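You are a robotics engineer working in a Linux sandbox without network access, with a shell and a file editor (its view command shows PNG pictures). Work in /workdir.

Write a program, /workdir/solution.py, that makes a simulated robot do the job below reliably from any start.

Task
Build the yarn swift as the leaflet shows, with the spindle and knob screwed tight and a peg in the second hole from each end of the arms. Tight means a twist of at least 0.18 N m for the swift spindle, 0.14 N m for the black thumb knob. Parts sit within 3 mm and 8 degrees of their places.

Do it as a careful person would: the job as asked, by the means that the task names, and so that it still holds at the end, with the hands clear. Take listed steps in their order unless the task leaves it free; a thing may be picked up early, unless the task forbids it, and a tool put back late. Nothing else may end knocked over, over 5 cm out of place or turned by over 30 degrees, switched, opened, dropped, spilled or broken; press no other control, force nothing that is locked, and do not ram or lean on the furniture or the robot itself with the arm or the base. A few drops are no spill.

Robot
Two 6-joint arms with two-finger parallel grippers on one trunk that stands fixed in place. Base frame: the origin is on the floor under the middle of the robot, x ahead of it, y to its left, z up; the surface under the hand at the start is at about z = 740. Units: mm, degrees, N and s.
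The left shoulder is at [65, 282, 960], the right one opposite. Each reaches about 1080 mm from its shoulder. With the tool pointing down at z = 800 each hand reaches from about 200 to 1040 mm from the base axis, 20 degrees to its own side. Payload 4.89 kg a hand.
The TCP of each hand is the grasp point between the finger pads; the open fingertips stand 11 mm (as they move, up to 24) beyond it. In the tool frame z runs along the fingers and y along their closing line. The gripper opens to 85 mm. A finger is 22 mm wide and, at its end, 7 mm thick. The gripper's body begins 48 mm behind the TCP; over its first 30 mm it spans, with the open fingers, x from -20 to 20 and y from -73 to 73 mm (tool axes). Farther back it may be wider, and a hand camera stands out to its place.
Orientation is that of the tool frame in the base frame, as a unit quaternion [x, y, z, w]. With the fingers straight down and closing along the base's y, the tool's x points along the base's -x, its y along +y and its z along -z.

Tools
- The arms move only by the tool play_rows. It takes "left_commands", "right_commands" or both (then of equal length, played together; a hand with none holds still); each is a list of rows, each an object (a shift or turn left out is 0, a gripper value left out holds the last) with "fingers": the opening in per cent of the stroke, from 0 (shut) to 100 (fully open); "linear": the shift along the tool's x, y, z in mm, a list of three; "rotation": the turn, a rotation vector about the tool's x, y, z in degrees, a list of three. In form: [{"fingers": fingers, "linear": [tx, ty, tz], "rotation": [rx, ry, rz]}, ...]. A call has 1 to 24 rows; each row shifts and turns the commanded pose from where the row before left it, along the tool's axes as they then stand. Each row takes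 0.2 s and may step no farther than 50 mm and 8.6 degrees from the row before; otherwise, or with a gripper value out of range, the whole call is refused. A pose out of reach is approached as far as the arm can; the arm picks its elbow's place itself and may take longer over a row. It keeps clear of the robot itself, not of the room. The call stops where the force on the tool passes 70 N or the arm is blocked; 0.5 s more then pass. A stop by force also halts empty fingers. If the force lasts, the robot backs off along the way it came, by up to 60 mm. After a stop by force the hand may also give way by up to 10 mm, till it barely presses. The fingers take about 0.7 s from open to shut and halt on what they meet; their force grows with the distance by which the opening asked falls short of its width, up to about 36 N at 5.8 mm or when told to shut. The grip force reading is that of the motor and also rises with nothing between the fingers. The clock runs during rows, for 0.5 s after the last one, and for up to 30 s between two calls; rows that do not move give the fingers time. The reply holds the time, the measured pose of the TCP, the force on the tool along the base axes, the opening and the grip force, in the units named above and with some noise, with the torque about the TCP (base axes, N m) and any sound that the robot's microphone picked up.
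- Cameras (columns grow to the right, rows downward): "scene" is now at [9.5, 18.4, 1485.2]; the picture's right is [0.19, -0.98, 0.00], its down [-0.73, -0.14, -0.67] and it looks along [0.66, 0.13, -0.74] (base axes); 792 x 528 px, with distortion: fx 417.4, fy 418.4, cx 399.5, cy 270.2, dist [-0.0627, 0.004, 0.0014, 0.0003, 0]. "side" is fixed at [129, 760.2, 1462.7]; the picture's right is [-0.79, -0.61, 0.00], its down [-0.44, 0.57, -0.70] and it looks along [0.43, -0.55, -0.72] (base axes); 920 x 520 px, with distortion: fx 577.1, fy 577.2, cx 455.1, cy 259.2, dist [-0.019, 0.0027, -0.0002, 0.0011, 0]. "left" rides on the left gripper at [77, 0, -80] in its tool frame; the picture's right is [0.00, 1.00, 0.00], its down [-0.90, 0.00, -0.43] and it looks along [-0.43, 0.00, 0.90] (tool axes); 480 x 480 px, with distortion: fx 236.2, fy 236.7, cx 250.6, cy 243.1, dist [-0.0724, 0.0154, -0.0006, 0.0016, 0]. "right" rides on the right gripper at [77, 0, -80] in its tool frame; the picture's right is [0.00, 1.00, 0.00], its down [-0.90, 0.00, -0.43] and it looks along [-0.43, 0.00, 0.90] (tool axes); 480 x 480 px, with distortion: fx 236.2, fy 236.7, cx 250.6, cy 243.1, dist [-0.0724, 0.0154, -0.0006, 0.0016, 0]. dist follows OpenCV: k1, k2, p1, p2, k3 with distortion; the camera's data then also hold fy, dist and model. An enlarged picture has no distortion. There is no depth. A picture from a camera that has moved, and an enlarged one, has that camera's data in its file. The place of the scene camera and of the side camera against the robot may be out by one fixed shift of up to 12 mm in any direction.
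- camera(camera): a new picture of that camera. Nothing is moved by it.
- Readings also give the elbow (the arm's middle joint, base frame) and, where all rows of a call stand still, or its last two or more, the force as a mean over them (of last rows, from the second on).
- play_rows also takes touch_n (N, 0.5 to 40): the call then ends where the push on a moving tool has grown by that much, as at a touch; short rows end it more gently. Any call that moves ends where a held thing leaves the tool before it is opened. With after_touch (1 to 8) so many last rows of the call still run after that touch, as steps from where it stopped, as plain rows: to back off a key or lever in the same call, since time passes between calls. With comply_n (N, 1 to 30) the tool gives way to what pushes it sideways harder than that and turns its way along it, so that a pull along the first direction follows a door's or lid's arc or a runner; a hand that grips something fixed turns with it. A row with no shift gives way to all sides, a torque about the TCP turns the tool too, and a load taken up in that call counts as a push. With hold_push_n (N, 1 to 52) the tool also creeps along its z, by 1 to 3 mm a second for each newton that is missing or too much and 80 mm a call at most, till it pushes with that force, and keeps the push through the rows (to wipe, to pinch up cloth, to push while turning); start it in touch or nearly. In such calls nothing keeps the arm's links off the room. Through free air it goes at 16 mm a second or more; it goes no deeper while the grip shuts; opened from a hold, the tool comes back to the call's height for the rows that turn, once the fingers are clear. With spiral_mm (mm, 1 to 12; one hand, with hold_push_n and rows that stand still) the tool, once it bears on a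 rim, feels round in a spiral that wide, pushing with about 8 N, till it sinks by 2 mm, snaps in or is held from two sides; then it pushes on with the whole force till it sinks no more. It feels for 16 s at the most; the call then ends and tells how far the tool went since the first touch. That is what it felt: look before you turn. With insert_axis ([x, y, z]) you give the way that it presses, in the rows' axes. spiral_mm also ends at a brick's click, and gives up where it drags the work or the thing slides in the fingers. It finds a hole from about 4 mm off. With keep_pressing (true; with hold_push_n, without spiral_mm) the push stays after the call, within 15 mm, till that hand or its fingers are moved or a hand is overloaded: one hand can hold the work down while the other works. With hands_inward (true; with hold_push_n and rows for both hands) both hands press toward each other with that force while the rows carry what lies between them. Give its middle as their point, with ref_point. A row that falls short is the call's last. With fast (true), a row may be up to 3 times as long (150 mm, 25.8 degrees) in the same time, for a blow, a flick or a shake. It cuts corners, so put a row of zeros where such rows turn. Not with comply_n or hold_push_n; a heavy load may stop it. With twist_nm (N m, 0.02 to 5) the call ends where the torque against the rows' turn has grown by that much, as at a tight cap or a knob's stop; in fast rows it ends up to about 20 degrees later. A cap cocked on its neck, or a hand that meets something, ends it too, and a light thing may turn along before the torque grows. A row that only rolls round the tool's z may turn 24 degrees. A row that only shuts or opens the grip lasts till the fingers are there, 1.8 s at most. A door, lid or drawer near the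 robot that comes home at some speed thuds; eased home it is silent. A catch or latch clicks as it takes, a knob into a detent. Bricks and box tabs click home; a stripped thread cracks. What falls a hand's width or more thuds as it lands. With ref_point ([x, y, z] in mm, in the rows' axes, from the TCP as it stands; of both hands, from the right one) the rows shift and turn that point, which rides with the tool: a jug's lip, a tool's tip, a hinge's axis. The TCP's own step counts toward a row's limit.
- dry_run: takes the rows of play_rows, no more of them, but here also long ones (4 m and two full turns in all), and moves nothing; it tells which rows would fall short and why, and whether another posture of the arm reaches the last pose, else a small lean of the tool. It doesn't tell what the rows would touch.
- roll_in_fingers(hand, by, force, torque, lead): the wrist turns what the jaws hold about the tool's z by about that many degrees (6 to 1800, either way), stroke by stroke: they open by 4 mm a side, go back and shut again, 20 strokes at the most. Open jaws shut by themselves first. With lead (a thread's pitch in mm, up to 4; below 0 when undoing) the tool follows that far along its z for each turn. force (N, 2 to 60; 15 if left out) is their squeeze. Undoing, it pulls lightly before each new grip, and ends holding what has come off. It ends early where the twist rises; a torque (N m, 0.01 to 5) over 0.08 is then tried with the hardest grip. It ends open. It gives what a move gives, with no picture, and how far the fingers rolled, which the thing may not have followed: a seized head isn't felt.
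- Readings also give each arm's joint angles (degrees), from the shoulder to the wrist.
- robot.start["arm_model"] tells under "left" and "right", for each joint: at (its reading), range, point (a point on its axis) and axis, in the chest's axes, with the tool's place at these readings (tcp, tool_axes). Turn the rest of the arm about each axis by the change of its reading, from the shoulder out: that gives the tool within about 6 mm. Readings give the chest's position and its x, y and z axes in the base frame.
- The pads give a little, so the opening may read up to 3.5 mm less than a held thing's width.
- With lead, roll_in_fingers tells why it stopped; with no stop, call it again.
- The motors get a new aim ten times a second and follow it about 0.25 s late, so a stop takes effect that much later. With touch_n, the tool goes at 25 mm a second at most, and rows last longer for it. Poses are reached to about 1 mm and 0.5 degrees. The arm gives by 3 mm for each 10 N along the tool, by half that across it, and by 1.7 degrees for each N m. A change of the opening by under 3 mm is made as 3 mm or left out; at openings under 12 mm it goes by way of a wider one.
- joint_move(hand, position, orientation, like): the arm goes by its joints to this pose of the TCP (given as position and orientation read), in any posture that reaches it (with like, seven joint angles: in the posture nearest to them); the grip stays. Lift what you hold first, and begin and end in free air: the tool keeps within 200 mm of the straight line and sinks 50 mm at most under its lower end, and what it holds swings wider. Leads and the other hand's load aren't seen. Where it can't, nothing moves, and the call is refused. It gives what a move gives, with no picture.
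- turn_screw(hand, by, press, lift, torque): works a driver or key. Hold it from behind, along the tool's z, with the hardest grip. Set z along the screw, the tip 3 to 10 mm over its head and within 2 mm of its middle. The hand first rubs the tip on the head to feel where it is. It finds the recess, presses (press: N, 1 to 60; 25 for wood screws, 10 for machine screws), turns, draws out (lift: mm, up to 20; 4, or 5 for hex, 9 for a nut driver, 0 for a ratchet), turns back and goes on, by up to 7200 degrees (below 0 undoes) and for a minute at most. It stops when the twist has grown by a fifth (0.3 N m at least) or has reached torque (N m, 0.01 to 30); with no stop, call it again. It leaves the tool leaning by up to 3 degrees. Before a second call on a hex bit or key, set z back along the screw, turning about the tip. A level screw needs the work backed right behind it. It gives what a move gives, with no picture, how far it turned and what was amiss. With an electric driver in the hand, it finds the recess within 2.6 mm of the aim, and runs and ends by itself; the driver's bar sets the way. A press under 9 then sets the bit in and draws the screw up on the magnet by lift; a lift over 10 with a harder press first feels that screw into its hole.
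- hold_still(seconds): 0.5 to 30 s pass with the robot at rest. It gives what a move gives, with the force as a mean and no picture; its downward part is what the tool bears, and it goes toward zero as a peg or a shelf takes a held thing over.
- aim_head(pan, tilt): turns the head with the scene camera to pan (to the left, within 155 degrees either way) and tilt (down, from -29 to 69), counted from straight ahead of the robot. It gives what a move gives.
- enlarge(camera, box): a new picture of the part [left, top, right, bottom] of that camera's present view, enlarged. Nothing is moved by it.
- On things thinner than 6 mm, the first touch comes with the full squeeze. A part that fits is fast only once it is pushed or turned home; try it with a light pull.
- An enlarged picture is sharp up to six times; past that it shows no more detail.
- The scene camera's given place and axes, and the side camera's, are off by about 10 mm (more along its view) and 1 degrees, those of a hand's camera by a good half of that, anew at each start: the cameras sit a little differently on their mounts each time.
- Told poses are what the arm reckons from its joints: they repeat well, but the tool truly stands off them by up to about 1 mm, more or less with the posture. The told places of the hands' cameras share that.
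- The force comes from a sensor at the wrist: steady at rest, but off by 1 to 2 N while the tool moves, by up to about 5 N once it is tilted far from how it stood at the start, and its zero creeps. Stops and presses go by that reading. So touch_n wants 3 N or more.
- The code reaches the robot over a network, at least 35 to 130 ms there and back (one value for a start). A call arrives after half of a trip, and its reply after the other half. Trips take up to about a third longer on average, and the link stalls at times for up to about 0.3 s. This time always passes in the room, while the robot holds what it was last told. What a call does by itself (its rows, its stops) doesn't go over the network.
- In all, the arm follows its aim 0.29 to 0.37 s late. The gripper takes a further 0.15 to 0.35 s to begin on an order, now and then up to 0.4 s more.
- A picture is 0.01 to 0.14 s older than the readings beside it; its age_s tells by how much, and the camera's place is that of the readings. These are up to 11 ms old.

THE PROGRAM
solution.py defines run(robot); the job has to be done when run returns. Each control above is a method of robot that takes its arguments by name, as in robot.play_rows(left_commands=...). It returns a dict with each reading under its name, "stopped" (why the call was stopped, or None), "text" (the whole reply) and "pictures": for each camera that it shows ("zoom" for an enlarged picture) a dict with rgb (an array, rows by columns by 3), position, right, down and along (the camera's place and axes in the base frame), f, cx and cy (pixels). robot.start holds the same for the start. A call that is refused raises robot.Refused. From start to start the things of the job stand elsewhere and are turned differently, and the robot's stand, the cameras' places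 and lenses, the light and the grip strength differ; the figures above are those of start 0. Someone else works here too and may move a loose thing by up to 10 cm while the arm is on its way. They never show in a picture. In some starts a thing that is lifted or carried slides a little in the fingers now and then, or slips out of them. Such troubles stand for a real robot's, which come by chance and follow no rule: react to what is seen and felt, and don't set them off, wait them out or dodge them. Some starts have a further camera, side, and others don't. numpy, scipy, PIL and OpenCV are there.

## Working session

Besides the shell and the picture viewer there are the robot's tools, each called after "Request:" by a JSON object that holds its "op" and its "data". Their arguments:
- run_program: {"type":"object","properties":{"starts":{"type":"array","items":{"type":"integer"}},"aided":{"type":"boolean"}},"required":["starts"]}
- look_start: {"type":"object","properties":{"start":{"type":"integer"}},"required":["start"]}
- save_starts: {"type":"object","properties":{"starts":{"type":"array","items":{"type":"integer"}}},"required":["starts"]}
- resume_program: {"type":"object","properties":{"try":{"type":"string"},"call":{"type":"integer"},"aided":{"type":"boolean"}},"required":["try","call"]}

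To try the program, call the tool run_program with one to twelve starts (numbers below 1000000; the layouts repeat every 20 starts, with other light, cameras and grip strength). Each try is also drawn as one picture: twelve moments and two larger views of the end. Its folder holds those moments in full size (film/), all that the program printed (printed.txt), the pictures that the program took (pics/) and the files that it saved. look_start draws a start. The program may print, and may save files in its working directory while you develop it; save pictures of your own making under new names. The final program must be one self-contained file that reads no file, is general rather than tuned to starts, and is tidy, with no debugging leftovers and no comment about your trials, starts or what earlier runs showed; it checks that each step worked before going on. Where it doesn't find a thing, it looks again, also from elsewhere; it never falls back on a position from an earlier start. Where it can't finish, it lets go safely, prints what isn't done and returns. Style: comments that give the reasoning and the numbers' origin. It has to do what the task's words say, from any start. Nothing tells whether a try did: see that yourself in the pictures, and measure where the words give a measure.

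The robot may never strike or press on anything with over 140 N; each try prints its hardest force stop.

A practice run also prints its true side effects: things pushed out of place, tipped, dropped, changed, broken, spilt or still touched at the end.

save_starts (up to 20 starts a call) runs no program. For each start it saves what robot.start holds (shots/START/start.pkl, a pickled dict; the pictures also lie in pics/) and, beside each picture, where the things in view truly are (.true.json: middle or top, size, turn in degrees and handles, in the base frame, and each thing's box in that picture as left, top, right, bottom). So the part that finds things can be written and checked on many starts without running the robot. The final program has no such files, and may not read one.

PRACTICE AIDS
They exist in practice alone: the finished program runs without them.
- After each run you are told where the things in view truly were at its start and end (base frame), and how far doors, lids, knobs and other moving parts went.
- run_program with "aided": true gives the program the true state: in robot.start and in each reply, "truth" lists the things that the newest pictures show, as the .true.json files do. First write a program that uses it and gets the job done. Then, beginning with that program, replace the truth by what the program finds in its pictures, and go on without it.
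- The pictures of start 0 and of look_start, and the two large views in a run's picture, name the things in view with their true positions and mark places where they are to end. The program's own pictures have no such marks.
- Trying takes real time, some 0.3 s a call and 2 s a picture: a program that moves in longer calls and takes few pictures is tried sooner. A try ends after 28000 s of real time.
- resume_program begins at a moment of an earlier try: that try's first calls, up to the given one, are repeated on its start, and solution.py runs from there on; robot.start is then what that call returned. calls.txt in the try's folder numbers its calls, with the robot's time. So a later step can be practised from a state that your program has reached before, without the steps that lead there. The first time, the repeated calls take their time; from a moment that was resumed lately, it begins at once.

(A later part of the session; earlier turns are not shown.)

```bash
cd /workdir && cat src/c_vision.py
```

```text
# -------------------------------------------------------------------- vision

# Ranges of log brightness, log red/blue and log green excess, each counted
# from the green table in the same picture, which cancels exposure and cast.
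COLOURS = {
    "table": ((-1.0, -0.16, -0.045), (0.5, 0.16, 0.06)),
    "board": ((-0.75, -0.12, -0.17), (-0.15, 0.12, -0.06)),
    "pale": ((-0.6, 0.26, -0.10), (0.6, 0.80, 0.02)),
    "dark": ((-1.4, 0.14, -0.22), (-0.1, 0.85, -0.11)),
    "white": ((0.02, -0.12, -0.16), (0.9, 0.16, -0.06)),
    "steel": ((-0.19, -0.12, -0.16), (0.9, 0.20, -0.06)),
    "brass": ((-1.0, 0.55, 0.02), (0.7, 2.00, 0.60)),
    "black": ((-1.7, -0.12, -0.17), (-0.55, 0.12, -0.06)),
}
FINGER_ROW = 290  # below this row of a whole picture the hand's own fingers show


class View:
    """A picture, with its camera's place corrected for the mounting error."""

    def __init__(self, picture, mount):
        self.rgb = np.asarray(picture["rgb"], np.float32)
        self.told = Pose(np.array(picture["position"], float),
                         np.column_stack([picture[k] for k in ("right", "down", "along")]))
        self.focal = np.array([picture["f"], picture.get("fy", picture["f"])], np.float32)
        self.centre = np.array([picture["cx"], picture["cy"]], np.float32)
        self.dist = [float(k) for k in picture.get("dist", [0.0] * 5)]
        self.fields, self.masks = {}, {}
        self.correct(mount)

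    def correct(self, mount):
        self.camera = self.told @ Pose(mount[:3], turn(mount[3:]))

    def pixels(self, q):
        """Pixels of points given in the camera's own axes (OpenCV lens model)."""
        k1, k2, p1, p2 = self.dist[:4]
        depth = np.maximum(q[..., 2], 1.0)
        a, b = q[..., 0] / depth, q[..., 1] / depth
        r = np.minimum(a * a + b * b, 4.0)
        k = 1 + r * (k1 + k2 * r)
        return (self.centre[0] + self.focal[0] * (a * k + 2 * p1 * a * b + p2 * (r + 2 * a * a)),
                self.centre[1] + self.focal[1] * (b * k + 2 * p2 * a * b + p1 * (r + 2 * b * b)))

    def project(self, points):
        return self.pixels((points - self.camera.p) @ self.camera.R)

    def place(self, local, places, axes):
        """Pixels of a part's points for a whole stack of trial poses."""
        axes = (self.camera.R.T @ axes).astype(np.float32)
        places = ((places - self.camera.p) @ self.camera.R).astype(np.float32)
        return self.pixels(places[:, None] + local.astype(np.float32) @ axes.transpose(0, 2, 1))

    def edges(self, blur):
        """Edge direction as (cos, sin) of twice the gradient's angle.

        Dividing by the strongest gradient nearby makes faint and bold edges
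        count alike and peak on the edge itself; the floor, a multiple of the
        median, keeps the grain of the picture from counting as an edge.
        """
        blur = max(0.7, round(blur * 4) / 4)
        if blur not in self.fields:
            image = cv2.GaussianBlur(np.sqrt(self.rgb), (0, 0), blur)
            # Dark wood differs from the grey board in hue more than in brightness.
            image -= 0.75 * image.mean(2, keepdims=True)
            gx, gy = (cv2.Sobel(image, cv2.CV_32F, *order) for order in ((1, 0), (0, 1)))
            xx, xy, yy = ((a * b).sum(2) for a, b in ((gx, gx), (gx, gy), (gy, gy)))
            reach = 2 * int(1.5 * blur + 0.5) + 1
            scale = cv2.dilate(xx + yy, np.ones((reach, reach))) + 4 * np.median(xx + yy) + 1e-3
            self.fields[blur] = np.dstack([xx - yy, 2 * xy]) / scale[..., None]
        return self.fields[blur]

    def mask(self, colour):
        """1 where a whole picture shows that colour within the table's outline."""
        if not self.masks:
            red, green, blue = cv2.split(np.log(cv2.GaussianBlur(self.rgb, (0, 0), 0.9) + 8))
            tone = np.dstack([green, red - blue, green - (red + blue) / 2])
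            greenish = (tone[..., 2] > 0.07) & (red < green + 0.03) & (green > 4.2)
            if greenish.any():
                tone -= np.median(tone[greenish], axis=0)
            found = {name: cv2.inRange(tone, *limits) // 255 for name, limits in COLOURS.items()}
            table = cv2.morphologyEx(found["table"], cv2.MORPH_OPEN, np.ones((9, 9)))
            within = np.zeros_like(table)
            if table.any():
                cv2.fillConvexPoly(within, cv2.convexHull(cv2.findNonZero(table)), 1)
            within[FINGER_ROW:] = 0
            self.masks = {name: (m * within).astype(np.float32) for name, m in found.items()}
        return self.masks[colour]

    def blank(self, part, pose):
        """Takes a thing that is accounted for out of the mask of its colour."""
        points = pose.points(part.body())
        if ((points - self.camera.p) @ self.camera.axis).min() > 10:
            hull = cv2.convexHull(np.column_stack(self.project(points)).round().astype(np.int32))
            cv2.fillConvexPoly(self.mask(part.colour), hull, 0)


def look_up(image, pixels):
    """Bilinear values of an image at 2-D arrays of pixels; 0 outside it."""
    u, v = (np.asarray(c, np.float32) for c in pixels)
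    step = 30000  # remap takes no more rows than 32767
    return np.concatenate([cv2.remap(image, u[i:i + step], v[i:i + step], cv2.INTER_LINEAR)
                           for i in range(0, len(u), step)])


def facing(view, places, axes):
    """The same poses, each spun about its z so that x points at the camera."""
    up = axes[:, :, 2]
    side = unit(np.cross(up, view.camera.p - places + 1e-3 * X))
    return np.stack([np.cross(side, up), side, up], axis=2)


def visible_outline(part, view, pose):
    """The part's outline, less what the part itself hides."""
    if part.round:
        pose = Pose(pose.p, facing(view, pose.p[None], pose.R[None])[0])
    elif pose.roll:
        double, frame = part.rolled(pose.roll)
        outline = visible_outline(double, view, pose @ frame)
        return np.hstack([frame.points(outline[:, :3]), outline[:, 3:] @ frame.R.T])
    eye = pose.inverse().points(view.camera.p)
    outline = part.outline(eye)
    sights = outline[:, None, :3] + unit(eye - outline[:, None, :3]) * np.arange(1, 70, 1.0)[:, None]
    hidden = part.contains(sights).any(1)
    return outline if hidden.all() else outline[~hidden]


def edge_match(part, outline, view, places, axes, blurs):
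    """For each trial pose and outline point, how well a picture edge runs there.

    blurs are in mm on the part.  Also tells which points lie in the picture.
    """
    if part.round:
        axes = facing(view, places, axes)
    u, v = view.place(outline[:, :3], places, axes)
    du, dv = view.place(outline[:, :3] + outline[:, 3:], places, axes)
    du, dv = du - u, dv - v
    per_mm = view.focal[0] / np.linalg.norm((places + axes @ Z * part.height / 2).mean(0) - view.camera.p)
    field = sum(look_up(view.edges(b * per_mm), (u, v)) for b in blurs) / len(blurs)
    match = (field[..., 0] * (dv * dv - du * du) - field[..., 1] * 2 * du * dv) / (du * du + dv * dv + 1e-6)
    rows, columns = view.rgb.shape[:2]
    return np.maximum(match, 0), (u > 0) & (u < columns - 1) & (v > 0) & (v < rows - 1)


def quality_of(part, view, pose):
    """The mean match of the outline in one picture, from 0 to 1."""
    match, seen = edge_match(part, visible_outline(part, view, pose), view, pose.p[None], pose.R[None], (0.6,))
    return float(match[seen].sum() / max(seen.sum(), 0.4 * seen.size))


def colour_match(part, view, places, axes):
    """Share of the part that has its colour, less that of its surroundings."""
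    patches = part.patches(lying=tilt_of(axes[0, :, 2]) > 45)
    if part.round:
        axes = facing(view, places, axes)
    inside, outside = (look_up(view.mask(part.colour), view.place(local, places, axes)).mean(1) for local in patches)
    if part.colour == "black":  # it shines in places, and its shadow is black too
        return 0.5 + 0.5 * inside - 0.15 * outside
    return inside - 0.7 * outside


def evolve(score, trials, keep, rounds):
    """Differential evolution from the best of many trials; best first."""
    values = score(trials)
    order = np.argsort(-values)[:keep]
    trials, values = trials[order], values[order]
    for _ in range(rounds):
        leaders = trials[RANDOM.integers(keep // 6, size=keep)]
        a, b = trials[RANDOM.integers(keep, size=(2, keep))]
        bred = trials + 0.6 * (leaders - trials) + RANDOM.uniform(0.3, 0.9, (keep, 1)) * (a - b)
        new = score(bred)
        trials, values = np.where((new > values)[:, None], bred, trials), np.maximum(new, values)
        order = np.argsort(-values)
        trials, values = trials[order], values[order]
    return trials


def fit(part, views, guess, spread, frame=None, effort=2500):
    """The pose near `guess` whose outline best lies on the pictures' edges.

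    spread gives the range of three shifts and three turns along the axes of
    `frame` (the top of the part, if left out); zero holds one fixed.  Returns
    the pose and its quality: the mean match, from 0 to 1, in the worst view.
    """
    frame = frame or guess.moved(Z * part.height)
    spread = np.array(spread, float)

    def poses(trials):
        moves = trials * spread
        turns = turn(moves[:, 3:] @ frame.R.T)
        return frame.p + moves[:, :3] @ frame.R.T + turns @ (guess.p - frame.p), turns @ guess.R

    def best(trials):
        return Pose(*(stack[0] for stack in poses(trials[:1])))

    def scorer(near, blurs):
        outlines = [visible_outline(part, view, near) for view in views]

        def score(trials):
            places, axes = poses(trials)
            match = sum(edge_match(part, outline, view, places, axes, blurs)[0].mean(1)
                        for outline, view in zip(outlines, views))
            # A weak pull toward the guess settles what the views leave open.
            beyond = np.maximum(np.abs(trials) - 1, 0).sum(1)
            return match / len(views) - 0.02 * (trials ** 2).sum(1) - beyond
        return score

    free = spread > 0
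    # Wide edges first, to find the right basin; then sharp ones, for precision.
    trials = evolve(scorer(guess, (1.5, 0.6)), RANDOM.uniform(-1, 1, (effort, 6)) * free, 96, 20)
    sharp = scorer(best(trials), (0.6, 0.3))
    pose = best(evolve(sharp, trials[:30].repeat(10, 0) + RANDOM.normal(0, 0.05, (300, 6)) * free, 60, 25))
    return pose, min(quality_of(part, view, pose) for view in views)


def candidates(part, view, level, lying, count):
    """Likely poses of a part with its middle at height `level`, from a grid search."""
    step = 4.0 if not part.round else 3.0 if lying and part.tall else 2.0
    x, y = np.meshgrid(np.arange(-480, 480, step), np.arange(-480, 480, step))
    middles = np.column_stack([x.ravel(), y.ravel(), np.zeros(x.size)]) + at_height(view.camera.p, level)
    # Only places with the colour close by are worth a test.
    coloured = middles + (0 if lying else part.patches()[0].mean(0) - Z * part.height / 2)
    near = cv2.dilate(view.mask(part.colour), np.ones((7, 7)))
    middles = middles[look_up(near, view.project(coloured[:, None]))[:, 0] > 0.5]
    if not len(middles):
        return []
    if lying:
        turns = [turn(Z * yaw) @ turn(Y * 90) for yaw in (range(0, 360, 6) if part.tall else range(0, 180, 20))]
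    else:
        turns = [turn(Z * yaw) for yaw in ([0] if part.round else range(-90, 90, 3))]
    scores = np.array([colour_match(part, view, middles - R[:, 2] * part.height / 2, np.tile(R, (len(middles), 1, 1)))
                       for R in turns])
    best, axes = scores.max(0), np.array(turns)[scores.argmax(0)]
    places = middles - axes[:, :, 2] * part.height / 2
    if part.round and not lying:  # shadows blur a small part's colour, but not its rim
        outline = visible_outline(part, view, upright(at_height(view.camera.p, places[0, 2]) + X * 100))
        best *= 2 * edge_match(part, outline, view, places, axes, (1.5,))[0].mean(1)
    found = []
    while len(found) < count and best.max() > 0.2:
        k = best.argmax()
        found.append(Pose(places[k], axes[k]))
        best[np.linalg.norm(places - places[k], axis=1) < 30] = 0
    return found


def spot(part, view, level, spread, lying=False, count=4):
    """Sightings of a part in one whole picture as (merit, pose), best first."""
    found = []
    for guess in candidates(part, view, level, lying, count):
        if lying:
            pose, quality = fit(part.bare, [view], guess, spread, middle(part, guess), effort=1200)
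        else:
            pose, quality = fit(part, [view], guess, spread, effort=600)
        found.append((quality * float(colour_match(part, view, pose.p[None], pose.R[None])[0]), pose))
    return sorted(found, key=lambda pair: -pair[0])


def measure_loose(part, views, guess, fallen):
    """Pose and quality of a loose part; one that has fallen may lie in any way."""
    centre, fits = middle(part, guess).p, []
    level = upright(centre - Z * part.height / 2, guess.yaw)
    if part.tall and guess.tilt < 45:
        fits.append(fit(part, views, level, (10, 10, 9, 0, 0, 0)))
    elif not part.tall:  # it may lean over a board's edge: a disc by up to 25 degrees
        spread = (12, 12, 8, 30, 30, 0) if part.round else (10, 10, 9, 15, 5, 4)
        fits.append(fit(part, views, level, spread, effort=5000))
        if fallen and guess.tilt < 45:
            for roll in (0, 0, 0) if part.round else (0, 0, 180, 90, 90):
                fits.append(fit(part, views, about_middle(part, guess, X * roll), np.add(spread, (4, 6, 14, 5, 0, 0)),
                                middle(part, guess), effort=15000))
    if fallen and part.round and (guess.tilt > 45 or not part.tall):
        for offset in (0, 180, 0, 180) if part.tall else range(0, 360, 45):
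            way = on_side(part, centre, heading(guess.axis) + offset)
            spread = (16, 12, 16, 10, 24, 0) if part.tall else (12, 12, 12, 28, 45, 0)
            fits.append(fit(part.bare, views, way, spread, middle(part, way), effort=8000))
    pose, quality = max(fits, key=lambda pair: pair[1])
    flipped = about_middle(part, pose, X * 180)
    if part.tall or not fallen:
        return pose, quality
    if not part.round:  # its notch and the depth of its middle hole tell which face is up
        return max((pose, flipped), key=lambda way: sum(quality_of(part, view, way) for view in views)), quality
    pose, flipped = sorted((pose, flipped), key=lambda way: way.tilt * (part is not KNOB))
    if part is KNOB and pose.tilt < 45 and fit(KNOB_BORE, views, flipped, (2, 2, 2, 0, 0, 0), effort=300)[1] > 0.55:
        return flipped, quality
    return pose, quality


def solve_mount(views, marks, height, doubt):
    """The camera's mounting error from sightings of one point.

    marks are that point's pixels in the views; its height is known to within
    `doubt`.  The priors are the errors that the robot's description gives:
    about 6 mm and 0.6 degrees.  Returns the mount, the point and each view's
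    leftover error in mm.
    """
    def misses(values):
        result = []
        for view, mark in zip(views, marks):
            view.correct(values[:6])
            scale = np.linalg.norm(values[6:] - view.camera.p) / view.focal[0]
            result.append((np.array(view.project(values[6:])) - mark) * scale)
        return np.array(result)

    def residuals(values):
        return np.r_[misses(values).ravel() / 0.2, values[:3] / 6, values[3:6] / 0.6, (values[8] - height) / doubt]

    start = np.r_[np.zeros(6), at_height(views[0].told.p, height)]
    values = least_squares(residuals, least_squares(residuals, start).x, loss="soft_l1").x
    return values[:6], values[6:], np.linalg.norm(misses(values), axis=1)
```

```bash
cd /workdir && cat src/d_hand.py
```

```text
# --------------------------------------------------------------------- hands

STROKE = 85.0  # full opening of the fingers


def reach(opening):
    """How far the fingertips stand beyond the TCP; they swing on 57 mm links."""
    return 24.1 - 57.15 + np.sqrt(57.15 ** 2 - (opening / 2 - 6) ** 2)


def hand_boxes(opening):
    """The gripper as boxes (x from, x to, |y| up to, z up to) in the tool frame."""
    half, tip = opening / 2, reach(opening)
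    return [(-11, 11, half + 7, tip),        # pads, and what they close on
            (-11, 11, half + 13, tip - 7),   # their carriers
            (-15, 15, half + 34, tip - 42),  # knuckles
            (-20, 20, 73, -45),              # body
            (-54, 98, 22, -76),              # cable block and camera
            (-36, 36, 40, -95),              # flange
            (-70, 70, 70, -180)]             # wrist


def clearance(tool, boxes, points):
    """Least distance of any point from the boxes; below 0 where they overlap."""
    x, y, z = tool.inverse().points(points).T
    return min(np.max([x0 - x, x - x1, np.abs(y) - y1, z - z1], axis=0).min() for x0, x1, y1, z1 in boxes)


def yaw_of(tool):
    return heading(-tool.R[:, 0])


def backed(tool, distance):
    return tool.shifted(-tool.axis * distance)


def between(start, end, step, swing=8.0):
    """Poses along the straight way from start to end.

    The yaw runs through 0 and never through 180, where the wrist's last joint
    has its limit.  8 degrees a row stays under the 8.6 that a row may turn.
    """
    yaws = yaw_of(start), yaw_of(end)
    leans = [turn(-Z * yaw) @ pose.R for yaw, pose in zip(yaws, (start, end))]
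    change = turn_of(leans[0].T @ leans[1])
    count = int(np.ceil(max(np.linalg.norm(end.p - start.p) / step,
                            (np.linalg.norm(change) + abs(yaws[1] - yaws[0])) / swing, 1)))
    return [Pose(start.p + (end.p - start.p) * k,
                 turn(Z * (yaws[0] + (yaws[1] - yaws[0]) * k)) @ leans[0] @ turn(change * k))
            for k in np.linspace(0, 1, count + 1)]


def rows_along(poses):
    steps = [a.inverse() @ b for a, b in zip(poses, poses[1:])]
    return [{"linear": step.p.tolist(), "rotation": turn_of(step.R).tolist()} for step in steps]


class Hand:
    """One arm with its gripper and camera."""

    def __init__(self, robot, side):
        self.robot, self.side = robot, side
        self.outward = 1 if side == "left" else -1
        self.base = np.array([60.0, 420.0 * self.outward, 960.0])  # where the arm's first two axes meet
        self.mount = np.zeros(6)
        self.part = self.held = None  # what it holds, and that part's pose in the tool frame
        self.origin = None            # where that part lay, and the yaw at which it was taken
        self.read(robot.hold_still(seconds=0.5))
        self.lens = self.view()
        self.eye = self.pose.inverse() @ self.lens.told

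    def read(self, reply):
        self.pose = Pose(np.array(reply[self.side + "_position"], float),
                         Rotation.from_quat(reply[self.side + "_orientation"]).as_matrix())
        self.width = float(reply[self.side + "_width"])
        self.force = np.array(reply[self.side + "_contact_force"], float)
        self.torque = np.array(reply[self.side + "_torque"], float)

    def play(self, rows, **options):
        """Plays rows; tells whether the touch or twist that was asked for ended them."""
        for k in range(0, len(rows), 24):
            reply = self.robot.play_rows(**{self.side + "_commands": rows[k:k + 24]}, **options)
            self.read(reply)
            why = reply["stopped"]
            if self.part and (self.width < 3 or why and "left the tool" in why):
                name, self.part = self.part.name, None
                raise Slipped(f"the {name} slipped out of the fingers")
            if why and ("touch_n" in options or "twist_nm" in options):
                return True
            if why:
                raise Trouble(f"the {self.side} arm {why}")
        return False

    def go(self, target, step=None, **options):
        step = step or (30.0 if self.part else 45.0)
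        return self.play(rows_along(between(self.pose, target, step)), **options)

    def settle(self, target):
        """Goes to a pose, and corrects for the millimetre that a move lands off."""
        for _ in range(3):
            self.go(target, 10.0)
            if np.linalg.norm(self.pose.p - target.p) < 0.6:
                return
        if np.linalg.norm(self.pose.p - target.p) > 2.5:
            raise Trouble(f"the {self.side} arm cannot reach its pose")

    def land(self, point):
        """Brings the held part's origin exactly to a point, with 4 mm of free air round it.

        A joint ignores a change of under 0.06 degrees, a millimetre at the hand.
        So each correction is made by way of a detour, which moves all joints.
        """
        detour = turn(Z * heading(self.pose.p - self.base)) @ [-4, 4, 4]
        for _ in range(7):
            self.play([{"linear": (self.pose.R.T @ shift).tolist()}
                       for shift in (point - self.load.p + detour, -detour)])
            if np.linalg.norm((point - self.load.p)[:2]) < 0.25:
                return

    def lower(self, z, step, **options):
        """Takes the held part straight down (or up) to a height; sideways it then keeps to 0.3 mm."""
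        return self.go(self.pose.shifted(Z * (z - self.load.p[2])), step, **options)

    def feel(self):
        """The mean force at rest, which is steady to about 0.3 N."""
        self.play([{}] * 4)
        return self.force

    @property
    def load(self):
        return self.pose @ self.held

    def overreach(self, tool):
        """The level shift by which a pose lies too far out; zero if it is in reach.

        From the arm's model: two links of 817 mm in all, one of 100 that stands
        133 to the side, and the wrist 242 behind the TCP.  The links are taken
        27 mm shorter, so that the arm is never quite stretched.
        """
        way = backed(tool, 242).p - self.base
        limit = np.hypot(np.sqrt(max(805 ** 2 - way[2] ** 2, 0)) + 85, 133)
        way[2] = 0
        return unit(way) * max(np.linalg.norm(way) - limit, 0)

    def swing(self, centre, angle, shift=0 * Z, step=8.0):
        """Rows that turn the tool about the vertical through `centre` and shift it, `step` degrees or mm each."""
        shares = np.linspace(0, 1, int(np.ceil(max(abs(angle), np.linalg.norm(shift)) / step)) + 1)
        local = self.pose.shifted(-centre)
        return rows_along([upright(centre + shift * k, angle * k) @ local for k in shares])

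    def roll(self, yaw, step=23.0):
        """Rows that roll a downward tool to that yaw; such rows may turn 24 degrees."""
        angle = yaw_of(self.pose) - yaw
        count = int(np.ceil(abs(angle) / step)) or 1
        return [{"rotation": [0, 0, angle / count]}] * count

    def open(self, opening=STROKE):
        self.part = None
        self.play([{"fingers": min(100.0, 100 * opening / STROKE)}])

    def shut(self):
        self.play([{"fingers": 0}])

    def take(self, part, pose):
        """Notes a part in the shut fingers, which have drawn a long one into line."""
        self.part, self.held, self.origin = part, self.pose.inverse() @ pose, (pose, yaw_of(self.pose))
        if part.tall:
            pads, flat = Z * reach(self.width), np.array([1, 0, 1])
            twist = turn(np.degrees(np.cross(self.held.axis, unit(self.held.axis * flat))))
            self.held = Pose(pads + twist @ (self.held.p - pads) * flat, twist @ self.held.R)

    def view(self, at=None, size=None):
        """A whole picture, or an enlarged one about `size` mm wide round a point."""
        if at is None:
            return View(self.robot.camera(camera=self.side)["pictures"][self.side], self.mount)
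        q = (self.pose @ self.eye @ Pose(self.mount[:3], turn(self.mount[3:]))).inverse().points(at)
        side = self.lens.rgb.shape[0]
        # Past six times, an enlargement shows nothing more.
        half = np.clip(self.lens.focal[0] * size / max(q[2], 1.0), side / 6, side - 2) / 2
        u, v = np.clip(self.lens.pixels(q), half, side - half)
        box = [int(u - half), int(v - half), int(u + half), int(v + half)]
        return View(self.robot.enlarge(camera=self.side, box=box)["pictures"]["zoom"], self.mount)

    def view_of(self, part, pose):
        """A picture that suits the part: whole for a bar, enlarged otherwise."""
        if not part.round:
            return self.view()
        return self.view(pose.points(Z * part.height * 0.6), 60 + part.length * (1.0 if pose.tilt > 45 else 0.5))

    def boxes(self):
        """The gripper's boxes, and one round what it holds."""
        boxes = hand_boxes(self.width)
        if self.part:
            x, y, z = self.held.points(self.part.body()).T
            boxes.append((x.min(), x.max(), np.abs(y).max(), z.max()))
        return boxes

    def holding_pose(self, goal, yaw):
        """The tool pose that puts the held part at `goal`, the tool's yaw near `yaw`.

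        A round part may be spun about its axis at will, a bar by half turns.
        """
        spin = wrap(heading(goal.R.T @ turn(Z * yaw) @ Y) - heading(self.held.R.T @ Y))
        spin = spin if self.part.round else 180 * round(spin / 180)
        return goal @ upright((0, 0, 0), spin) @ self.held.inverse()

    def measure_grip(self):
        """Measures how a bar or disc sits in the fingers; it can slide and pivot on the pads."""
        part, pads = self.part, backed(self.pose, 8 - reach(self.width))
        view = self.view_of(part, self.load)
        # One view confuses the tool's x with its z; what slides does so mainly downward.
        spread = (2.5 if part.round else 1.5, 2, 7, 2.5, 9, 0 if part.round else 1.5)
        pose, quality = fit(part, [view], self.load, spread, pads, effort=5000)
        if quality < 0.4 or np.linalg.norm(pose.p - self.load.p) > 5:
            wide = fit(part, [view], self.load, np.multiply(spread, (3, 1, 2.3, 1, 2, 1)), pads, effort=20000)
            pose, quality = wide if wide[1] > quality + 0.04 else (pose, quality)
        if quality < 0.25:
            raise Trouble(f"the {part.name} does not sit in the fingers as it should")
        self.held = self.pose.inverse() @ pose
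```

```bash
cd /workdir && sed -n 1,320p src/e_bench.py
```

```text
# ------------------------------------------------------- finding and picking

BARS = (NOTCHED_FOOT, CROSS_FOOT, PALE_ARM, DARK_ARM)
SMALL = (SPINDLE, PEG, SPACER, RING, WASHER, KNOB)
BOARD = 6.0     # thickness of the parts boards
SOCKETED = 7.0  # height at which spindle and pegs stand in their sockets
GOOD = 0.33     # least quality of a true fit; clutter reaches about 0.25
TRUE_BAR = 0.56  # a loose bar fits with 0.75, and with 0.5 on the other one of its colour
LIKELY = 0.27   # in a whole picture a true part has a merit of 0.3 to 0.8 ...
POSSIBLE = 0.15  # ... and less only in shadow or half hidden

# Width at the place gripped, and heights of the fingertips above the part's
# underside, the best first.  Flat parts are taken nearly to the ground, since
# they may slide; spindle and pegs so that their tops stay clear of the palm.
GRIPS = {NOTCHED_FOOT: (40, (4, 11)), CROSS_FOOT: (40, (4, 11)),
         PALE_ARM: (34, (2.5, 7, 10)), DARK_ARM: (34, (2.5, 7, 10)),
         SPACER: (34, (6,)), RING: (42, (1.5,)), WASHER: (24, (1.5,)), KNOB: (30, (4,)),
         SPINDLE: (8, (50,)), PEG: (15.5, (46,))}
# A bar is held just beside its notch (half a notch 20.5, half a finger 11 and
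# 4.5 to spare), which leaves its middle hole in plain view of the camera.
BESIDE_NOTCH = 36.0
# A lying part is taken at this pitch and stands after a quarter turn, at -38.
# Both keep the hand and its camera 25 mm or more over the table.
SLANT = 52.0

# room is what the hand has to spare on all sides; lift how far it starts back from its pose.
Grasp = namedtuple("Grasp", "hand tool width opening room lift")


def room_in(free, cell):
    """For each cell of a map, its distance from the nearest one that is not free."""
    free = cv2.morphologyEx(free.astype(np.uint8), cv2.MORPH_CLOSE, np.ones((3, 3)))
    free[[0, -1]] = free[:, [0, -1]] = 0
    return cv2.distanceTransform(free, cv2.DIST_L2, 5) * cell


class Bench:
    """Knows where the things on the table are, and fetches them."""

    CELL = 4.0
    GROUND = np.stack(np.meshgrid(np.arange(250, 1050, CELL), np.arange(-750, 650, CELL), [TABLE],
                                  indexing="ij"), axis=-1)[:, :, 0]

    def __init__(self, robot):
        self.left, self.right = Hand(robot, "left"), Hand(robot, "right")
        self.loose = {part: [] for part in BARS + SMALL}  # last seen poses
        self.built = {}    # parts in the swift
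        self.pegs = {}     # pegs in the swift, by hole
        self.sockets = []  # the sockets that have been emptied
        self.lost = {}     # the places over which parts left the fingers unplanned
        self.tried = []    # tool poses of the grasps that have failed since the last good one
        self.homes = {}    # where the parts were first taken from
        self.relief = np.full(self.GROUND.shape[:2], np.nan)  # 0 where table has been seen, BOARD where board
        self.working = None

    def hand_for(self, part):
        return self.right if part.round else self.left

    def other(self, hand):
        return self.left if hand is self.right else self.right

    def fixed(self):
        """What stays where it is, as (part, pose)."""
        return (list(self.built.items()) + [(PEG, pose) for pose in self.pegs.values()]
                + [(SOCKET, pose) for pose in self.sockets])

    def things(self):
        return self.fixed() + [(part, pose) for part, poses in self.loose.items() for pose in poses]

    # ---- moving about

    def obstacles(self, but=None):
        return np.vstack([pose.points(part.body()) for part, pose in self.things() if pose is not but] + [[0, 0, 0]])

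    def travel(self, hand, target):
        """Takes a hand to a pose; the other one first makes way, if it is near."""
        other = self.other(hand)
        if min(np.linalg.norm(backed(pose, way).p - other.pose.p)
               for pose in between(hand.pose, target, 30.0) for way in (0, 120, 240)) < 190:
            self.park(other)
        self.cross(hand, target)

    def cross(self, hand, target):
        """Up, across and down, no higher than it takes to clear all by 12 mm."""
        points, boxes = self.obstacles(), hand.boxes()

        def clear(start, end):
            return all(clearance(pose, boxes, points) > 12 for pose in between(start, end, 15.0))

        if not clear(hand.pose, target):
            for z in max(hand.pose.p[2], target.p[2]) + np.arange(0, 300, 10):
                start, end = (Pose(at_height(pose.p, z), pose.R) for pose in (hand.pose, target))
                if clear(start, end):
                    break
            for pose, low in ((start, hand.pose), (end, target)):
                if z > low.p[2] + 1:
                    hand.go(pose)
        hand.go(target)

    def hover(self, hand, target):
        """Travels to a pose for looking, drawn within reach and raised until it is clear."""
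        points, boxes = self.obstacles(), hand.boxes()
        target = target.shifted(-hand.overreach(target))
        while clearance(target, boxes, points) < 14:
            target = target.shifted(Z * 5)
        self.travel(hand, target)

    def park(self, hand):
        """Out to its own side, above everything, and out of the other's way."""
        self.cross(hand, Pose(np.array([450.0, hand.outward * 480, TABLE + 270]), downward()))

    def post(self, *targets):
        """Stands the left camera beside the swift, where no peg hides those points from it."""
        def camera(angle):
            if targets:  # as close as the right hand allows: nearly 4 pixels to the mm
                return at_height(targets[0], TABLE) + turn(Z * angle) @ [0, 330, 295]
            return self.built[NOTCHED_FOOT].p + turn(Z * angle) @ [0, 450, 330]

        def room(angle):
            gaps = [np.linalg.norm(target + unit(camera(angle) - target) * way - peg.points(Z * height))
                    for target in targets for way in range(80, 260, 10)
                    for peg in self.pegs.values() for height in (60, 80, 97)]
            return min(gaps + [24])

        angle = max((0, 8, -8, 16, -16, 24), key=room)
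        # Pitched like this, its own fingers hide nothing up to the pegs' tops.
        axes = downward(angle - 90, -45)
        tool = Pose(camera(angle) - axes @ self.left.eye.p, axes)
        if np.linalg.norm(tool.p - self.left.pose.p) > 10:
            self.left.open()
            self.travel(self.left, tool)

    def use(self, hand):
        """Moves the other hand aside.  The left one waits where it sees the swift from the side."""
        if hand is not self.working:
            self.park(self.other(hand))
            if hand is self.right and NOTCHED_FOOT in self.built:
                self.post()
            self.working = hand

    # ---- finding

    def survey(self, hand, place, parts):
        """Looks down from `place` and notes where those parts lie."""
        self.use(hand)
        hand.open()
        self.hover(hand, Pose(np.array(place, float), downward()))
        view, seen = hand.view(), {}
        for surface, height in (("table", 0), ("board", BOARD)):
            self.relief[look_up(view.mask(surface), view.project(self.GROUND + Z * height)) > 0.5] = height
        for part, pose in self.fixed():
            view.blank(part, pose)
        for part in parts:
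            if part in self.built:
                continue
            level = TABLE + (SOCKETED if part.tall else BOARD / 2) + part.height / 2
            spread = (4, 4, 0, 0, 0, 0) if part.tall else (4, 4, 4, 15, 15, 0) if part.round else (8, 6, 6, 0, 3, 3)
            seen[part] = self.sift(part, spot(part, view, level, spread, count=8 if part in (PEG, KNOB) else 4))
            likely = [pose for merit, pose in seen[part] if merit > LIKELY]
            if likely:
                self.loose[part] = likely[:4 - len(self.pegs) if part is PEG else 1]
        return view, seen

    def sift(self, part, sightings):
        """Drops faint sightings, and those of a knob that are really of a black socket."""
        sockets = self.sockets + self.loose[PEG] + self.loose[SPINDLE] if part is KNOB else []
        return [(merit, pose) for merit, pose in sightings if merit > POSSIBLE
                and all(np.linalg.norm((middle(part, pose).p - socket.p)[:2]) > 21 for socket in sockets)]

    def spot_fallen(self, part, view):
        """Sightings of a part on its side, or on top of something else."""
        for other, pose in self.things():
            if other is not part:
                view.blank(other, pose)
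        if part.round:
            spread = (4, 4, 8, 6, 14, 0) if part.tall else (4, 4, 4, 15, 15, 0)
            found = spot(part, view, TABLE + (BOARD + part.width) / 2, spread, lying=True, count=8)
        else:
            found = [(merit, pose.shifted(Z * (part.width - part.height) / 2)) for merit, pose
                     in spot(part.rolled(90)[0], view, TABLE + (BOARD + part.width) / 2, (14, 8, 8, 0, 8, 4))]
        if not part.tall:
            spread = (4, 4, 14, 25, 25, 0) if part.round else (14, 8, 20, 10, 14, 4)
            for level in (25, 55, 85):
                found += spot(part, view, TABLE + level + part.height / 2, spread, count=2)
        return self.sift(part, found)

    def lookouts(self, part):
        """Hands and places to look from: where it fell, over the swift and the parts last seen, then all over.

        The camera sees from 20 degrees behind the vertical to 37 ahead, so the
        hand stands short of the farthest part.
        """
        own = self.hand_for(part)
        if part in self.lost:
            yield own, at_height(self.lost[part], TABLE + 330)
            if self.built:  # with the camera right over it, all four corners between the feet show
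                yield own, at_height(self.built[NOTCHED_FOOT].p, TABLE + 260) + X * own.eye.p[0]
        known = np.array([pose.p for other in (SMALL if part.round else BARS) for pose in self.loose[other]])
        if len(known):
            far, centre = known[:, 0].max(), (known.min(0) + known.max(0)) / 2
            if part.round:
                yield own, (min(far - 105, centre[0] + 40), centre[1], TABLE + 330)
            else:
                yield own, (centre[0], centre[1], TABLE + 400)
        for hand in (own, self.other(own)):
            for x, y, z in ((600, 250, 440), (480, -150, 340), (720, -150, 340), (720, 100, 340),
                            (480, 100, 340), (480, 420, 340), (720, 400, 340)):
                yield hand, (x, hand.outward * y, TABLE + z)

    def arm_points(self):
        """Points on the arms of the swift, which overhang the table."""
        return np.vstack([self.built[arm].points(arm.body()) for arm in (PALE_ARM, DARK_ARM) if arm in self.built]
                         + [[0, 0, 0]])

    def stereo(self, hand, part, guess):
        """Two pictures of a part from about 130 mm apart, and from a side where the arms do not hide it."""
        yaw, centre = 0.0 if part.round else wrap(guess.yaw, 180), middle(part, guess).p
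        above = centre + Z * (part.height / 2 + 150 if part.tall and guess.tilt < 45 else 210)
        pairs = [[above + turn(Z * yaw) @ [-47, side, 0] for side in (65, -65)]]
        if part.round and part not in self.built:
            pairs += [[above + turn(Z * angle) @ [-75, side, 0] for side in (55, -55)] for angle in range(0, 360, 15)]
        arms = cKDTree(self.arm_points())
        pair = max(pairs, key=lambda eyes: min(30, *(arms.query(np.linspace(centre, eye, 30))[0].min() for eye in eyes)))
        views = []
        for place in sorted(pair - downward(yaw) @ hand.eye.p, key=lambda p: np.linalg.norm(p - hand.pose.p)):
            self.hover(hand, Pose(place, downward(yaw)))
            views.append(hand.view_of(part, guess))
        return views

    def inspect(self, hand, part, guess, fallen=False):
        """The pose of a loose part from close by, or None if it is not there."""
        pose, quality = measure_loose(part, self.stereo(hand, part, guess), guess, fallen)
        if quality < (GOOD if part.round else TRUE_BAR):
            return None
        # The way it must be resting tells its height better than the pictures do.
        height = pose.p[2] - TABLE
        # A narrow bar's roll is judged less well than its slope.
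        slope = np.degrees(abs(pose.R[2, 0]))
        if (pose.tilt < 8 if part.round else slope < 1.8 and pose.tilt < 4.8) and height < SOCKETED + 3:
            rest = 0 if height < BOARD / 2 else SOCKETED if part.tall else BOARD
            return upright(at_height(pose.points(Z * part.height), TABLE + rest), pose.yaw)
        return pose

    def note_loose(self, part, pose):
        others = [other for other in self.loose[part] if part is PEG and np.linalg.norm(other.p - pose.p) > 25]
        self.loose[part] = [pose] + others

    def find(self, part):
        """Looks for a part from one place after another, the likeliest sightings first."""
        empty = []
        for number, (hand, place) in enumerate(self.lookouts(part)):
            fallen = part in self.lost or number >= 2
            view, seen = self.survey(hand, place, SMALL if part.round else BARS)
            sightings = [(merit, pose) for merit, pose in seen[part] if merit > (POSSIBLE if fallen else LIKELY)]
            if part is PEG:  # those nearest the swift first, while there is room beside it
                sightings = [(merit + (2 + pose.p[1] / 300) * (merit > 0.45), pose) for merit, pose in sightings]
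            if fallen:
                sightings += self.spot_fallen(part, view)
            tries = 0
            for _, guess in sorted(sightings, key=lambda pair: -pair[0]):
                centre = middle(part, guess).p
                if tries == 3 or any(np.linalg.norm(centre - p) < 12 for p in empty):
                    continue
                pose = self.inspect(hand, part, guess, fallen)
                if pose:
                    self.note_loose(part, pose)
                    return pose
                empty.append(centre)
                tries += 1
        raise GiveUp(f"the {part.name} is nowhere to be seen")

    def calibrate(self, hand, foot, doubt):
        """Finds the camera's mounting error from six views of the foot's hole.

        Turning the hand separates a shift of the camera from the hole's place;
        pitching it and changing the distance separate a turn from a shift.
        """
        notch = Z * NOTCHED_FOOT.height / 2
        self.use(hand)
        hand.open()
        self.hover(hand, Pose(foot.points(notch) + [50, 0, 230], downward()))
        foot, quality = fit(NOTCHED_FOOT, [hand.view()], foot, (30, 30, 0, 0, 0, 6), effort=6000)
        if quality < GOOD:
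            raise Trouble("the notched foot is not where it was")
        hole, height, views, marks = foot.points(notch), foot.points(notch)[2], [], []
        for yaw, pitch, offset in ((0, 0, (50, 0, 230)), (0, 20, (100, 70, 150)), (0, -20, (-40, -70, 150)),
                                   (-50, 0, (40, 0, 140)), (55, 0, (10, 0, 140)), (110, 0, (60, 0, 140))):
            yaw *= -hand.outward
            self.hover(hand, Pose(hole + turn(Z * yaw) @ offset, downward(yaw, pitch)))
            view = hand.view(hole, 90)
            mark, _ = fit(FOOT_HOLE, [view], upright(hole), (24, 24, 0, 0, 0, 0), effort=5000)
            mark, quality = fit(FOOT_HOLE, [view], mark, (2, 2, 12, 0, 0, 0), Pose(mark.p, view.camera.R), effort=300)
            if quality < 0.55:
                raise Trouble("the foot's hole was not seen")
            views.append(view)
            marks.append(np.array(view.project(mark.p)))
            hand.mount, hole, misses = solve_mount(views, marks, height, doubt)
        # A foot that lay still leaves 0.1 to 0.6 mm.
        if misses.max() > 1.2:
            hand.mount = np.zeros(6)
            raise Trouble("the foot moved while the camera was calibrated")
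        return upright(at_height(hole, height) - notch, foot.yaw)

    # ---- picking

    def standing_grasps(self, part, pose, lean=0.0, stations=(BESIDE_NOTCH,)):
        """Ways to take a bar, or a round part that stands, as (cost, pose of the fingertips, width, margin).

        lean is the least angle by which the fingers are to point away from the
        camera, which adds to the hand's reach; stations are places along a bar.
        """
        width, levels = GRIPS[part]
        if part.round:
            pitches = (-lean, -lean - 10) if part.tall else (0, 10, -10, 20, -20)
            ways = [(abs(pitch + lean) / 6 + abs(aside) / 2, aside, yaw, pitch) for yaw in range(-180, 180, 10)
                    for pitch in pitches for aside in ((0,) if part.tall else (0, 4, -4))]
            margins = (9,) if part.tall else (8, 5)
        else:
```

```bash
cd /workdir && sed -n 320,603p src/e_bench.py
```

```text
        else:
            double, frame = part.rolled(pose.roll)
            pose, width, levels = pose @ frame, double.width, np.add(levels, double.height - part.height)
            ways = [(abs(pitch) / 5 + rank, station, yaw, pitch) for rank, station in enumerate(stations)
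                    for yaw in (0, 180) for pitch in (0, -8, -16)]
            margins = (6, 4, 2.5)
        for cost, aside, yaw, pitch in ways:
            for level in levels:
                # Pitched fingers dip one corner, so they are held that much higher.
                place = turn(Z * yaw) @ [aside, 0, level + 11 * np.sin(np.radians(abs(pitch)))]
                tips = pose @ Pose(place, downward(yaw, pitch))
                corners = tips.points([[x, y * (width / 2 + 12), 0] for x in (-11, 11) for y in (-1, 1)])
                if corners[:, 2].min() > TABLE + 0.7:
                    for margin in margins:
                        yield cost + (level - levels[0]) / 3 + (margins[0] - margin) / 3, tips, width, margin

    def fallen_grasps(self, part, pose, slanted):
        """Ways to take a round part however it lies: slanted, or else from above."""
        floor = max(pose.points(part.body())[:, 2].min(), TABLE)
        # Along a spindle or peg, the first stretch leaves its lower end in view.
        stations = (60, 50, 72, 84) + (() if slanted else (97,)) if part.tall else (part.height / 2,)
        stations += (30,) * (part is PEG and not slanted)
        if abs(pose.tilt - 90) > 75:
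            ways = [(0, yaw) for yaw in range(-120, 121, 15)]
        else:  # taken askew, a long part turns into line as the fingers shut
            ways = [(abs(skew) / 8, heading(pose.axis) + skew + back) for back in ((0,) if slanted else (0, 180))
                    for skew in ((0, 20, -20) if part.tall and not slanted else (0,))]
        for rank, station in enumerate(stations):
            for cost, yaw in ways:
                for pitch in (SLANT,) if slanted else (0, 15, -15, 30, -30, 45):
                    tips = backed(Pose(pose.points(Z * station), downward(yaw, pitch)), -1.5 if slanted else -7)
                    tips = tips.shifted(Z * max(floor + 1.2 + 11 * np.sin(np.radians(abs(pitch))) - tips.p[2], 0))
                    for margin in (9,) if cost else (8, 4):
                        yield cost + rank + abs(pitch) / 15 + abs(8 - margin) / 3, tips, GRIPS[part][0], margin

    def board_points(self):
        """Points on the boards; grey patches under 60 mm wide are something else."""
        board = self.relief == BOARD
        core = room_in(board, self.CELL) > 30
        return self.GROUND[board & (room_in(~core, self.CELL) < 32)] + Z * BOARD

    def plan_grasp(self, hand, part, pose, grasps):
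        """The plainest of those grasps that is in reach and leaves room round the hand; else None."""
        def near(points, least, most):
            distance = np.linalg.norm((points - pose.p)[:, :2], axis=1)
            return np.vstack([points[(distance >= least) & (distance < most)], [0, 0, 0]])

        body = pose.points(part.body())
        # A rod that passes through the part is no obstacle.
        points = near(self.obstacles(but=pose), 8 * (part.round and pose.tilt < 45), 350)
        edge = near(self.board_points(), 0, 150 * (part.round and body[:, 2].min() < TABLE + BOARD / 2))
        enough, options = 8.0 if part.round else 3.0, []
        for cost, tips, width, margin in grasps:
            tool, opening = backed(tips, reach(width)), width + 2 * margin
            excess = np.linalg.norm(hand.overreach(tool))
            if abs(yaw_of(tool)) <= 125 and excess < 12:
                room = min(clearance(tool, hand_boxes(opening), points), enough)
                off_board = min(clearance(tool, hand_boxes(opening)[:2], edge), 5)
                cost += sum(4 for other in self.tried if np.abs(other.p - tool.p).max() < 6
                            and np.abs(other.R - tool.R).max() < 0.2)
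                # The hand starts with its fingertips 16 mm over the part.
                lift = (body[:, 2].max() + 16 - tips.p[2]) / -tool.axis[2]
                options.append((1.5 * (room + off_board) - cost - abs(yaw_of(tool)) / 60 - excess / 3,
                                Grasp(hand, tool, width, opening, room, lift)))
        for _, grasp in sorted(options, key=lambda option: -option[0]):
            # The boxes are 2 mm larger than the hand.  The ways down and up have to be clear too.
            if grasp.room > -2 and all(
                    clearance(backed(grasp.tool, back).shifted(Z * up), hand_boxes(grasp.opening), points) > -2
                    for up in range(0, 180, 15) for back in (0, grasp.lift)):
                return grasp
        return None

    def pick(self, part, pose, grasp):
        if grasp is None:
            raise Trouble(f"the {part.name} lies so that it cannot be taken")
        hand, standing = grasp.hand, pose.tilt < 45
        self.use(hand)
        self.tried.append(grasp.tool)
        hand.open(grasp.opening)
        self.travel(hand, backed(grasp.tool, grasp.lift))
        # It looks once more, in case the part has been moved meanwhile.
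        seen, quality = fit(part if standing else part.bare, [hand.view_of(part, pose)], pose,
                            (5, 5, 0, 0, 0, 0 if part.round and standing else 2),
                            upright(middle(part, pose).p), effort=1000)
        if quality < GOOD:
            raise Trouble(f"the {part.name} is no longer where it was seen")
        tool = seen @ pose.inverse() @ grasp.tool
        hand.settle(backed(tool, grasp.lift))
        if hand.go(backed(tool, 7), 5.0, touch_n=6) or hand.go(tool, 1.5, touch_n=6):
            # A stop just short is at the board, on which the part then rests as well.
            if np.linalg.norm(hand.pose.p - tool.p) > (4 if standing else 7):
                hand.go(backed(tool, grasp.lift))
                raise Trouble(f"the fingers met something beside the {part.name}")
        hand.shut()
        if abs(hand.width - grasp.width) > 3:
            hand.open(grasp.opening)
            hand.go(backed(tool, grasp.lift))
            raise Trouble(f"the fingers missed the {part.name}")
        hand.take(part, seen)
        self.tried = []
        self.homes.setdefault(part, seen)
        self.loose[part] = [other for other in self.loose[part] if other is not pose]
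        if part.tall and standing and abs(pose.p[2] - TABLE - SOCKETED) < 0.1:
            self.sockets.append(upright(at_height(pose.p, TABLE + BOARD)))
        else:
            self.lost.pop(part, None)
        hand.go(hand.pose.shifted(Z * (40 if standing else 80)), 10.0)

    def let_go(self, hand):
        """Opens the fingers and draws them off the part."""
        part = hand.part
        top = hand.load.points(part.body())[:, 2].max()
        hand.open(max(part.width * part.round, hand.width) + 14)
        hand.go(hand.pose.shifted(Z * max(20, top + 42 - hand.pose.p[2])), 20.0)

    def set_down(self, hand, goal, yaw):
        """Sets the held part on the ground at `goal`, and lets go."""
        tool = hand.holding_pose(goal, yaw)
        self.travel(hand, tool.shifted(Z * 30))
        if not hand.go(tool.shifted(Z * 9), 5.0, touch_n=5):
            hand.go(tool.shifted(-Z * 4), 1.0, touch_n=4)
        self.let_go(hand)

    def clear_place(self, hand):
        """A flat, bare place in reach of that hand, with nothing tall where the slanted right hand goes."""
        wish = self.built[NOTCHED_FOOT].p + ([-30, -330, 0] if hand is self.right else [-150, -250, 0])
        view, _ = self.survey(self.right, at_height(wish, TABLE + 330), SMALL)
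        tall = self.obstacles()
        tall = tall[tall[:, 2] > TABLE + 35][::8]
        options = []
        for surface, ground in (("table", self.GROUND), ("board", self.GROUND + Z * BOARD)):
            room = room_in(look_up(view.mask(surface), view.project(ground)) > 0.5, self.CELL)
            for place, space in zip(ground[room > 25], room[room > 25]):
                way = tall - place
                blocked = ((np.abs(way[:, 0]) < 90) & (way[:, 1] > -260) & (way[:, 1] < 90)).any()
                blocked |= np.linalg.norm(place - hand.base) > 850
                options.append((min(space, 70) - 0.08 * np.linalg.norm(place - wish) - 100 * blocked, place))
        if not options:
            raise Trouble("there is no room to lay a part down")
        return max(options, key=lambda option: option[0])[1]

    def move_swift(self, grasp, parts, angle=0.0, shift=0 * Z):
        """Takes hold of the swift and slowly turns or slides those parts of it."""
        hand, centre = grasp.hand, self.built[NOTCHED_FOOT].p
        self.use(hand)
        hand.open(grasp.opening)
        self.travel(hand, backed(grasp.tool, grasp.lift))
        if not hand.go(grasp.tool, 4.0, touch_n=5):
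            hand.shut()
            hand.play(hand.swing(centre, angle, shift, step=2.0))
            hand.open(grasp.opening)
            for part in parts:
                self.built[part] = self.built[part].shifted(shift) @ upright((0, 0, 0), angle)
            self.pegs = {hole: upright(centre + shift, angle) @ pose.shifted(-centre)
                         for hole, pose in self.pegs.items()}
        hand.go(hand.pose.shifted(Z * 50))

    def make_room(self, part, pose):
        """Slides the swift away from a part that has rolled against it; tells whether that was possible."""
        body = pose.points(part.body())
        body = body[body[:, 2] < TABLE + 12]
        if not self.built or not len(body):
            return False
        swift = np.vstack([known.points(other.body()) for other, known in self.built.items()])
        feet, fallen = swift[swift[:, 2] < TABLE + 1], cKDTree(body[:, :2])
        others = cKDTree(np.vstack([known.points(other.body()) for other, poses in self.loose.items()
                                    for known in poses if known is not pose]
                                   + [self.GROUND[room_in(self.relief == 0, self.CELL) == 0]]))

        def gap(shift):
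            return min(fallen.query((feet + shift)[:, :2])[0].min(), 85)

        shifts = []
        for way in turn(Z * np.arange(0, 360, 10)[:, None]) @ X:
            for length in range(20, 130, 10):
                if others.query(swift + way * length)[0].min() < 10 or gap(way * length) < gap(0) + 0.35 * length:
                    break
                shifts.append(way * length)
        bar = [bar for bar in BARS if bar in self.built][-1]
        grasps = [self.plan_grasp(hand, bar, self.built[bar], self.standing_grasps(
            bar, self.built[bar], stations=(55, -75, -100))) for hand in (self.left, self.right)]
        grasps = [grasp for grasp in grasps if grasp and grasp.room > 2]
        if not shifts or not grasps:
            return False
        # Farther than 820 from its base, the right hand would have to lean to the last hole.
        far = self.built[bar].p - self.right.base
        shift = max(shifts, key=lambda shift: gap(shift) - 0.05 * np.linalg.norm(shift)
                    - 0.4 * max(np.linalg.norm((far + shift)[:2]) - 820, 0))
        self.move_swift(grasps[0], list(self.built), shift=shift)
        return True

    def turn_over(self):
        """Rolls the bar in the left hand right way up, by passing it to the right hand and back.

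        The hands meet at right angles round the bar, so each pass makes a quarter
        turn.  If the first is enough, they meet side by side for the second.
        """
        part = self.left.part
        for giver, taker in ((self.left, self.right), (self.right, self.left)):
            grip = middle(part, giver.held).inverse()
            roll = (Pose(0 * Z, downward()) @ giver.held).roll
            step, end = int(np.clip(roll, -90, 90)), np.sign(grip.p[0])
            bar = upright((480, 0, TABLE + 220), 90 * end * giver.outward)
            self.cross(giver, Pose(bar.p, bar.R @ turn(X * (roll - step / 2))) @ grip)
            # The taker leans toward its own end of the bar, which keeps the wrists apart.
            double = part.rolled(roll - step)[0]
            tips = Pose(np.array([-end * BESIDE_NOTCH, 0, -2]), downward(90 - 90 * end, -20))
            tool = backed(Pose(bar.p, bar.R @ turn(X * step / 2)) @ tips, reach(double.width))
            taker.open(double.width + 30)
            self.cross(taker, backed(tool, 60).shifted(Y * taker.outward * 160))
            taker.go(backed(tool, 60), 25.0)
            if not taker.go(tool, 5.0, touch_n=6):
                taker.shut()
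            if abs(taker.width - double.width) > 4:
                taker.open(double.width + 30)
                taker.go(backed(tool, 70))
                raise Trouble(f"the {part.name} could not be handed over")
            taker.take(part, giver.load)
            giver.open(giver.width + 20)
            giver.go(backed(giver.pose, 60), 15.0)
            giver.go(giver.pose.shifted(Y * giver.outward * 200))
            self.working, taker.origin = taker, (self.homes[part], wrap(self.homes[part].yaw, 180))
        self.park(self.right)

    def lay_out(self, hand, place):
        """Sets a part that has been rescued down again, as near to upright as this grip allows."""
        part = hand.part
        if not part.round:
            home = self.homes[part]
            if hand.load.roll and abs(hand.held.inverse().p[0]) < BESIDE_NOTCH + 15:
                self.turn_over()
            roll = (Pose(0 * Z, downward()) @ hand.held).roll
            self.set_down(hand, home @ part.rolled(roll)[1].inverse(), wrap(home.yaw, 180))
        else:
            pitch = heading([-hand.held.axis[2], hand.held.axis[0]])  # of the hand, if the part stood
            if SLANT - 95 < pitch < SLANT and not part.tall:
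                self.set_down(hand, upright(place), 0.0 if abs(pitch) < 25 else -90 * np.sign(pitch))
            else:
                self.set_down(hand, on_side(part, place + Z * part.width / 2, -90), 90 * np.sign(pitch))
        self.lost[part] = hand.pose.p

    def fetch(self, part, lean):
        """Takes up a part so that it can be held upright.

        A round one that has fallen over is laid in a clear place with its top to
        the right, taken there at a slant and given a quarter turn.  One that is
        on its head takes two such turns.  What has rolled out of the right hand's
        reach is brought to the clear place by the left one.  A bar that lies badly
        goes back to its board first.
        """
        own, place = self.hand_for(part), None
        for _ in range(8):
            pose = self.find(part)
            ready = (place is not None and np.linalg.norm(middle(part, pose).p - place) < 70 and pose.axis[1] < -0.85)
            final, rescues = None, []
            if pose.tilt < 40:
                final = self.plan_grasp(own, part, pose, self.standing_grasps(part, pose, lean))
            elif ready and part.tall:
                final = self.plan_grasp(own, part, pose, self.fallen_grasps(part, pose, True))
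            if final and (final.room > 2 or part not in self.lost) and not self.is_covered(part, pose):
                return self.pick(part, pose, final)
            if not part.round:
                rescues = [self.plan_grasp(own, part, pose,
                                           self.standing_grasps(part, pose, stations=(BESIDE_NOTCH, 70, 100)))]
            elif pose.tilt > 40 or not part.tall:
                rescues = [self.plan_grasp(hand, part, pose, self.fallen_grasps(part, pose, ready or pose.tilt > 135))
                           for hand in (self.right, self.left)]
            grasp = max(filter(None, [final] + rescues), key=lambda grasp: min(grasp.room, 2), default=None)
            if (not grasp or grasp.room < 2 or self.is_covered(part, pose)) and self.make_room(part, pose):
                continue
            if grasp is final:
                return self.pick(part, pose, final)
            if part.round and place is None:
                place = self.clear_place(grasp.hand)
                self.note_loose(part, pose)
            self.pick(part, pose, grasp)
            self.lay_out(grasp.hand, place)
        raise Trouble(f"the {part.name} cannot be stood up")

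    def is_covered(self, part, pose):
        """Whether a part would strike the swift's arms from below if it were lifted."""
        body, arms = pose.points(part.body()), self.arm_points()
        below = body[body[:, 2] < arms[0, 2] - 5]
        return len(below) > 0 and cKDTree(arms[:, :2]).query(below[:, :2])[0].min() < 6
```

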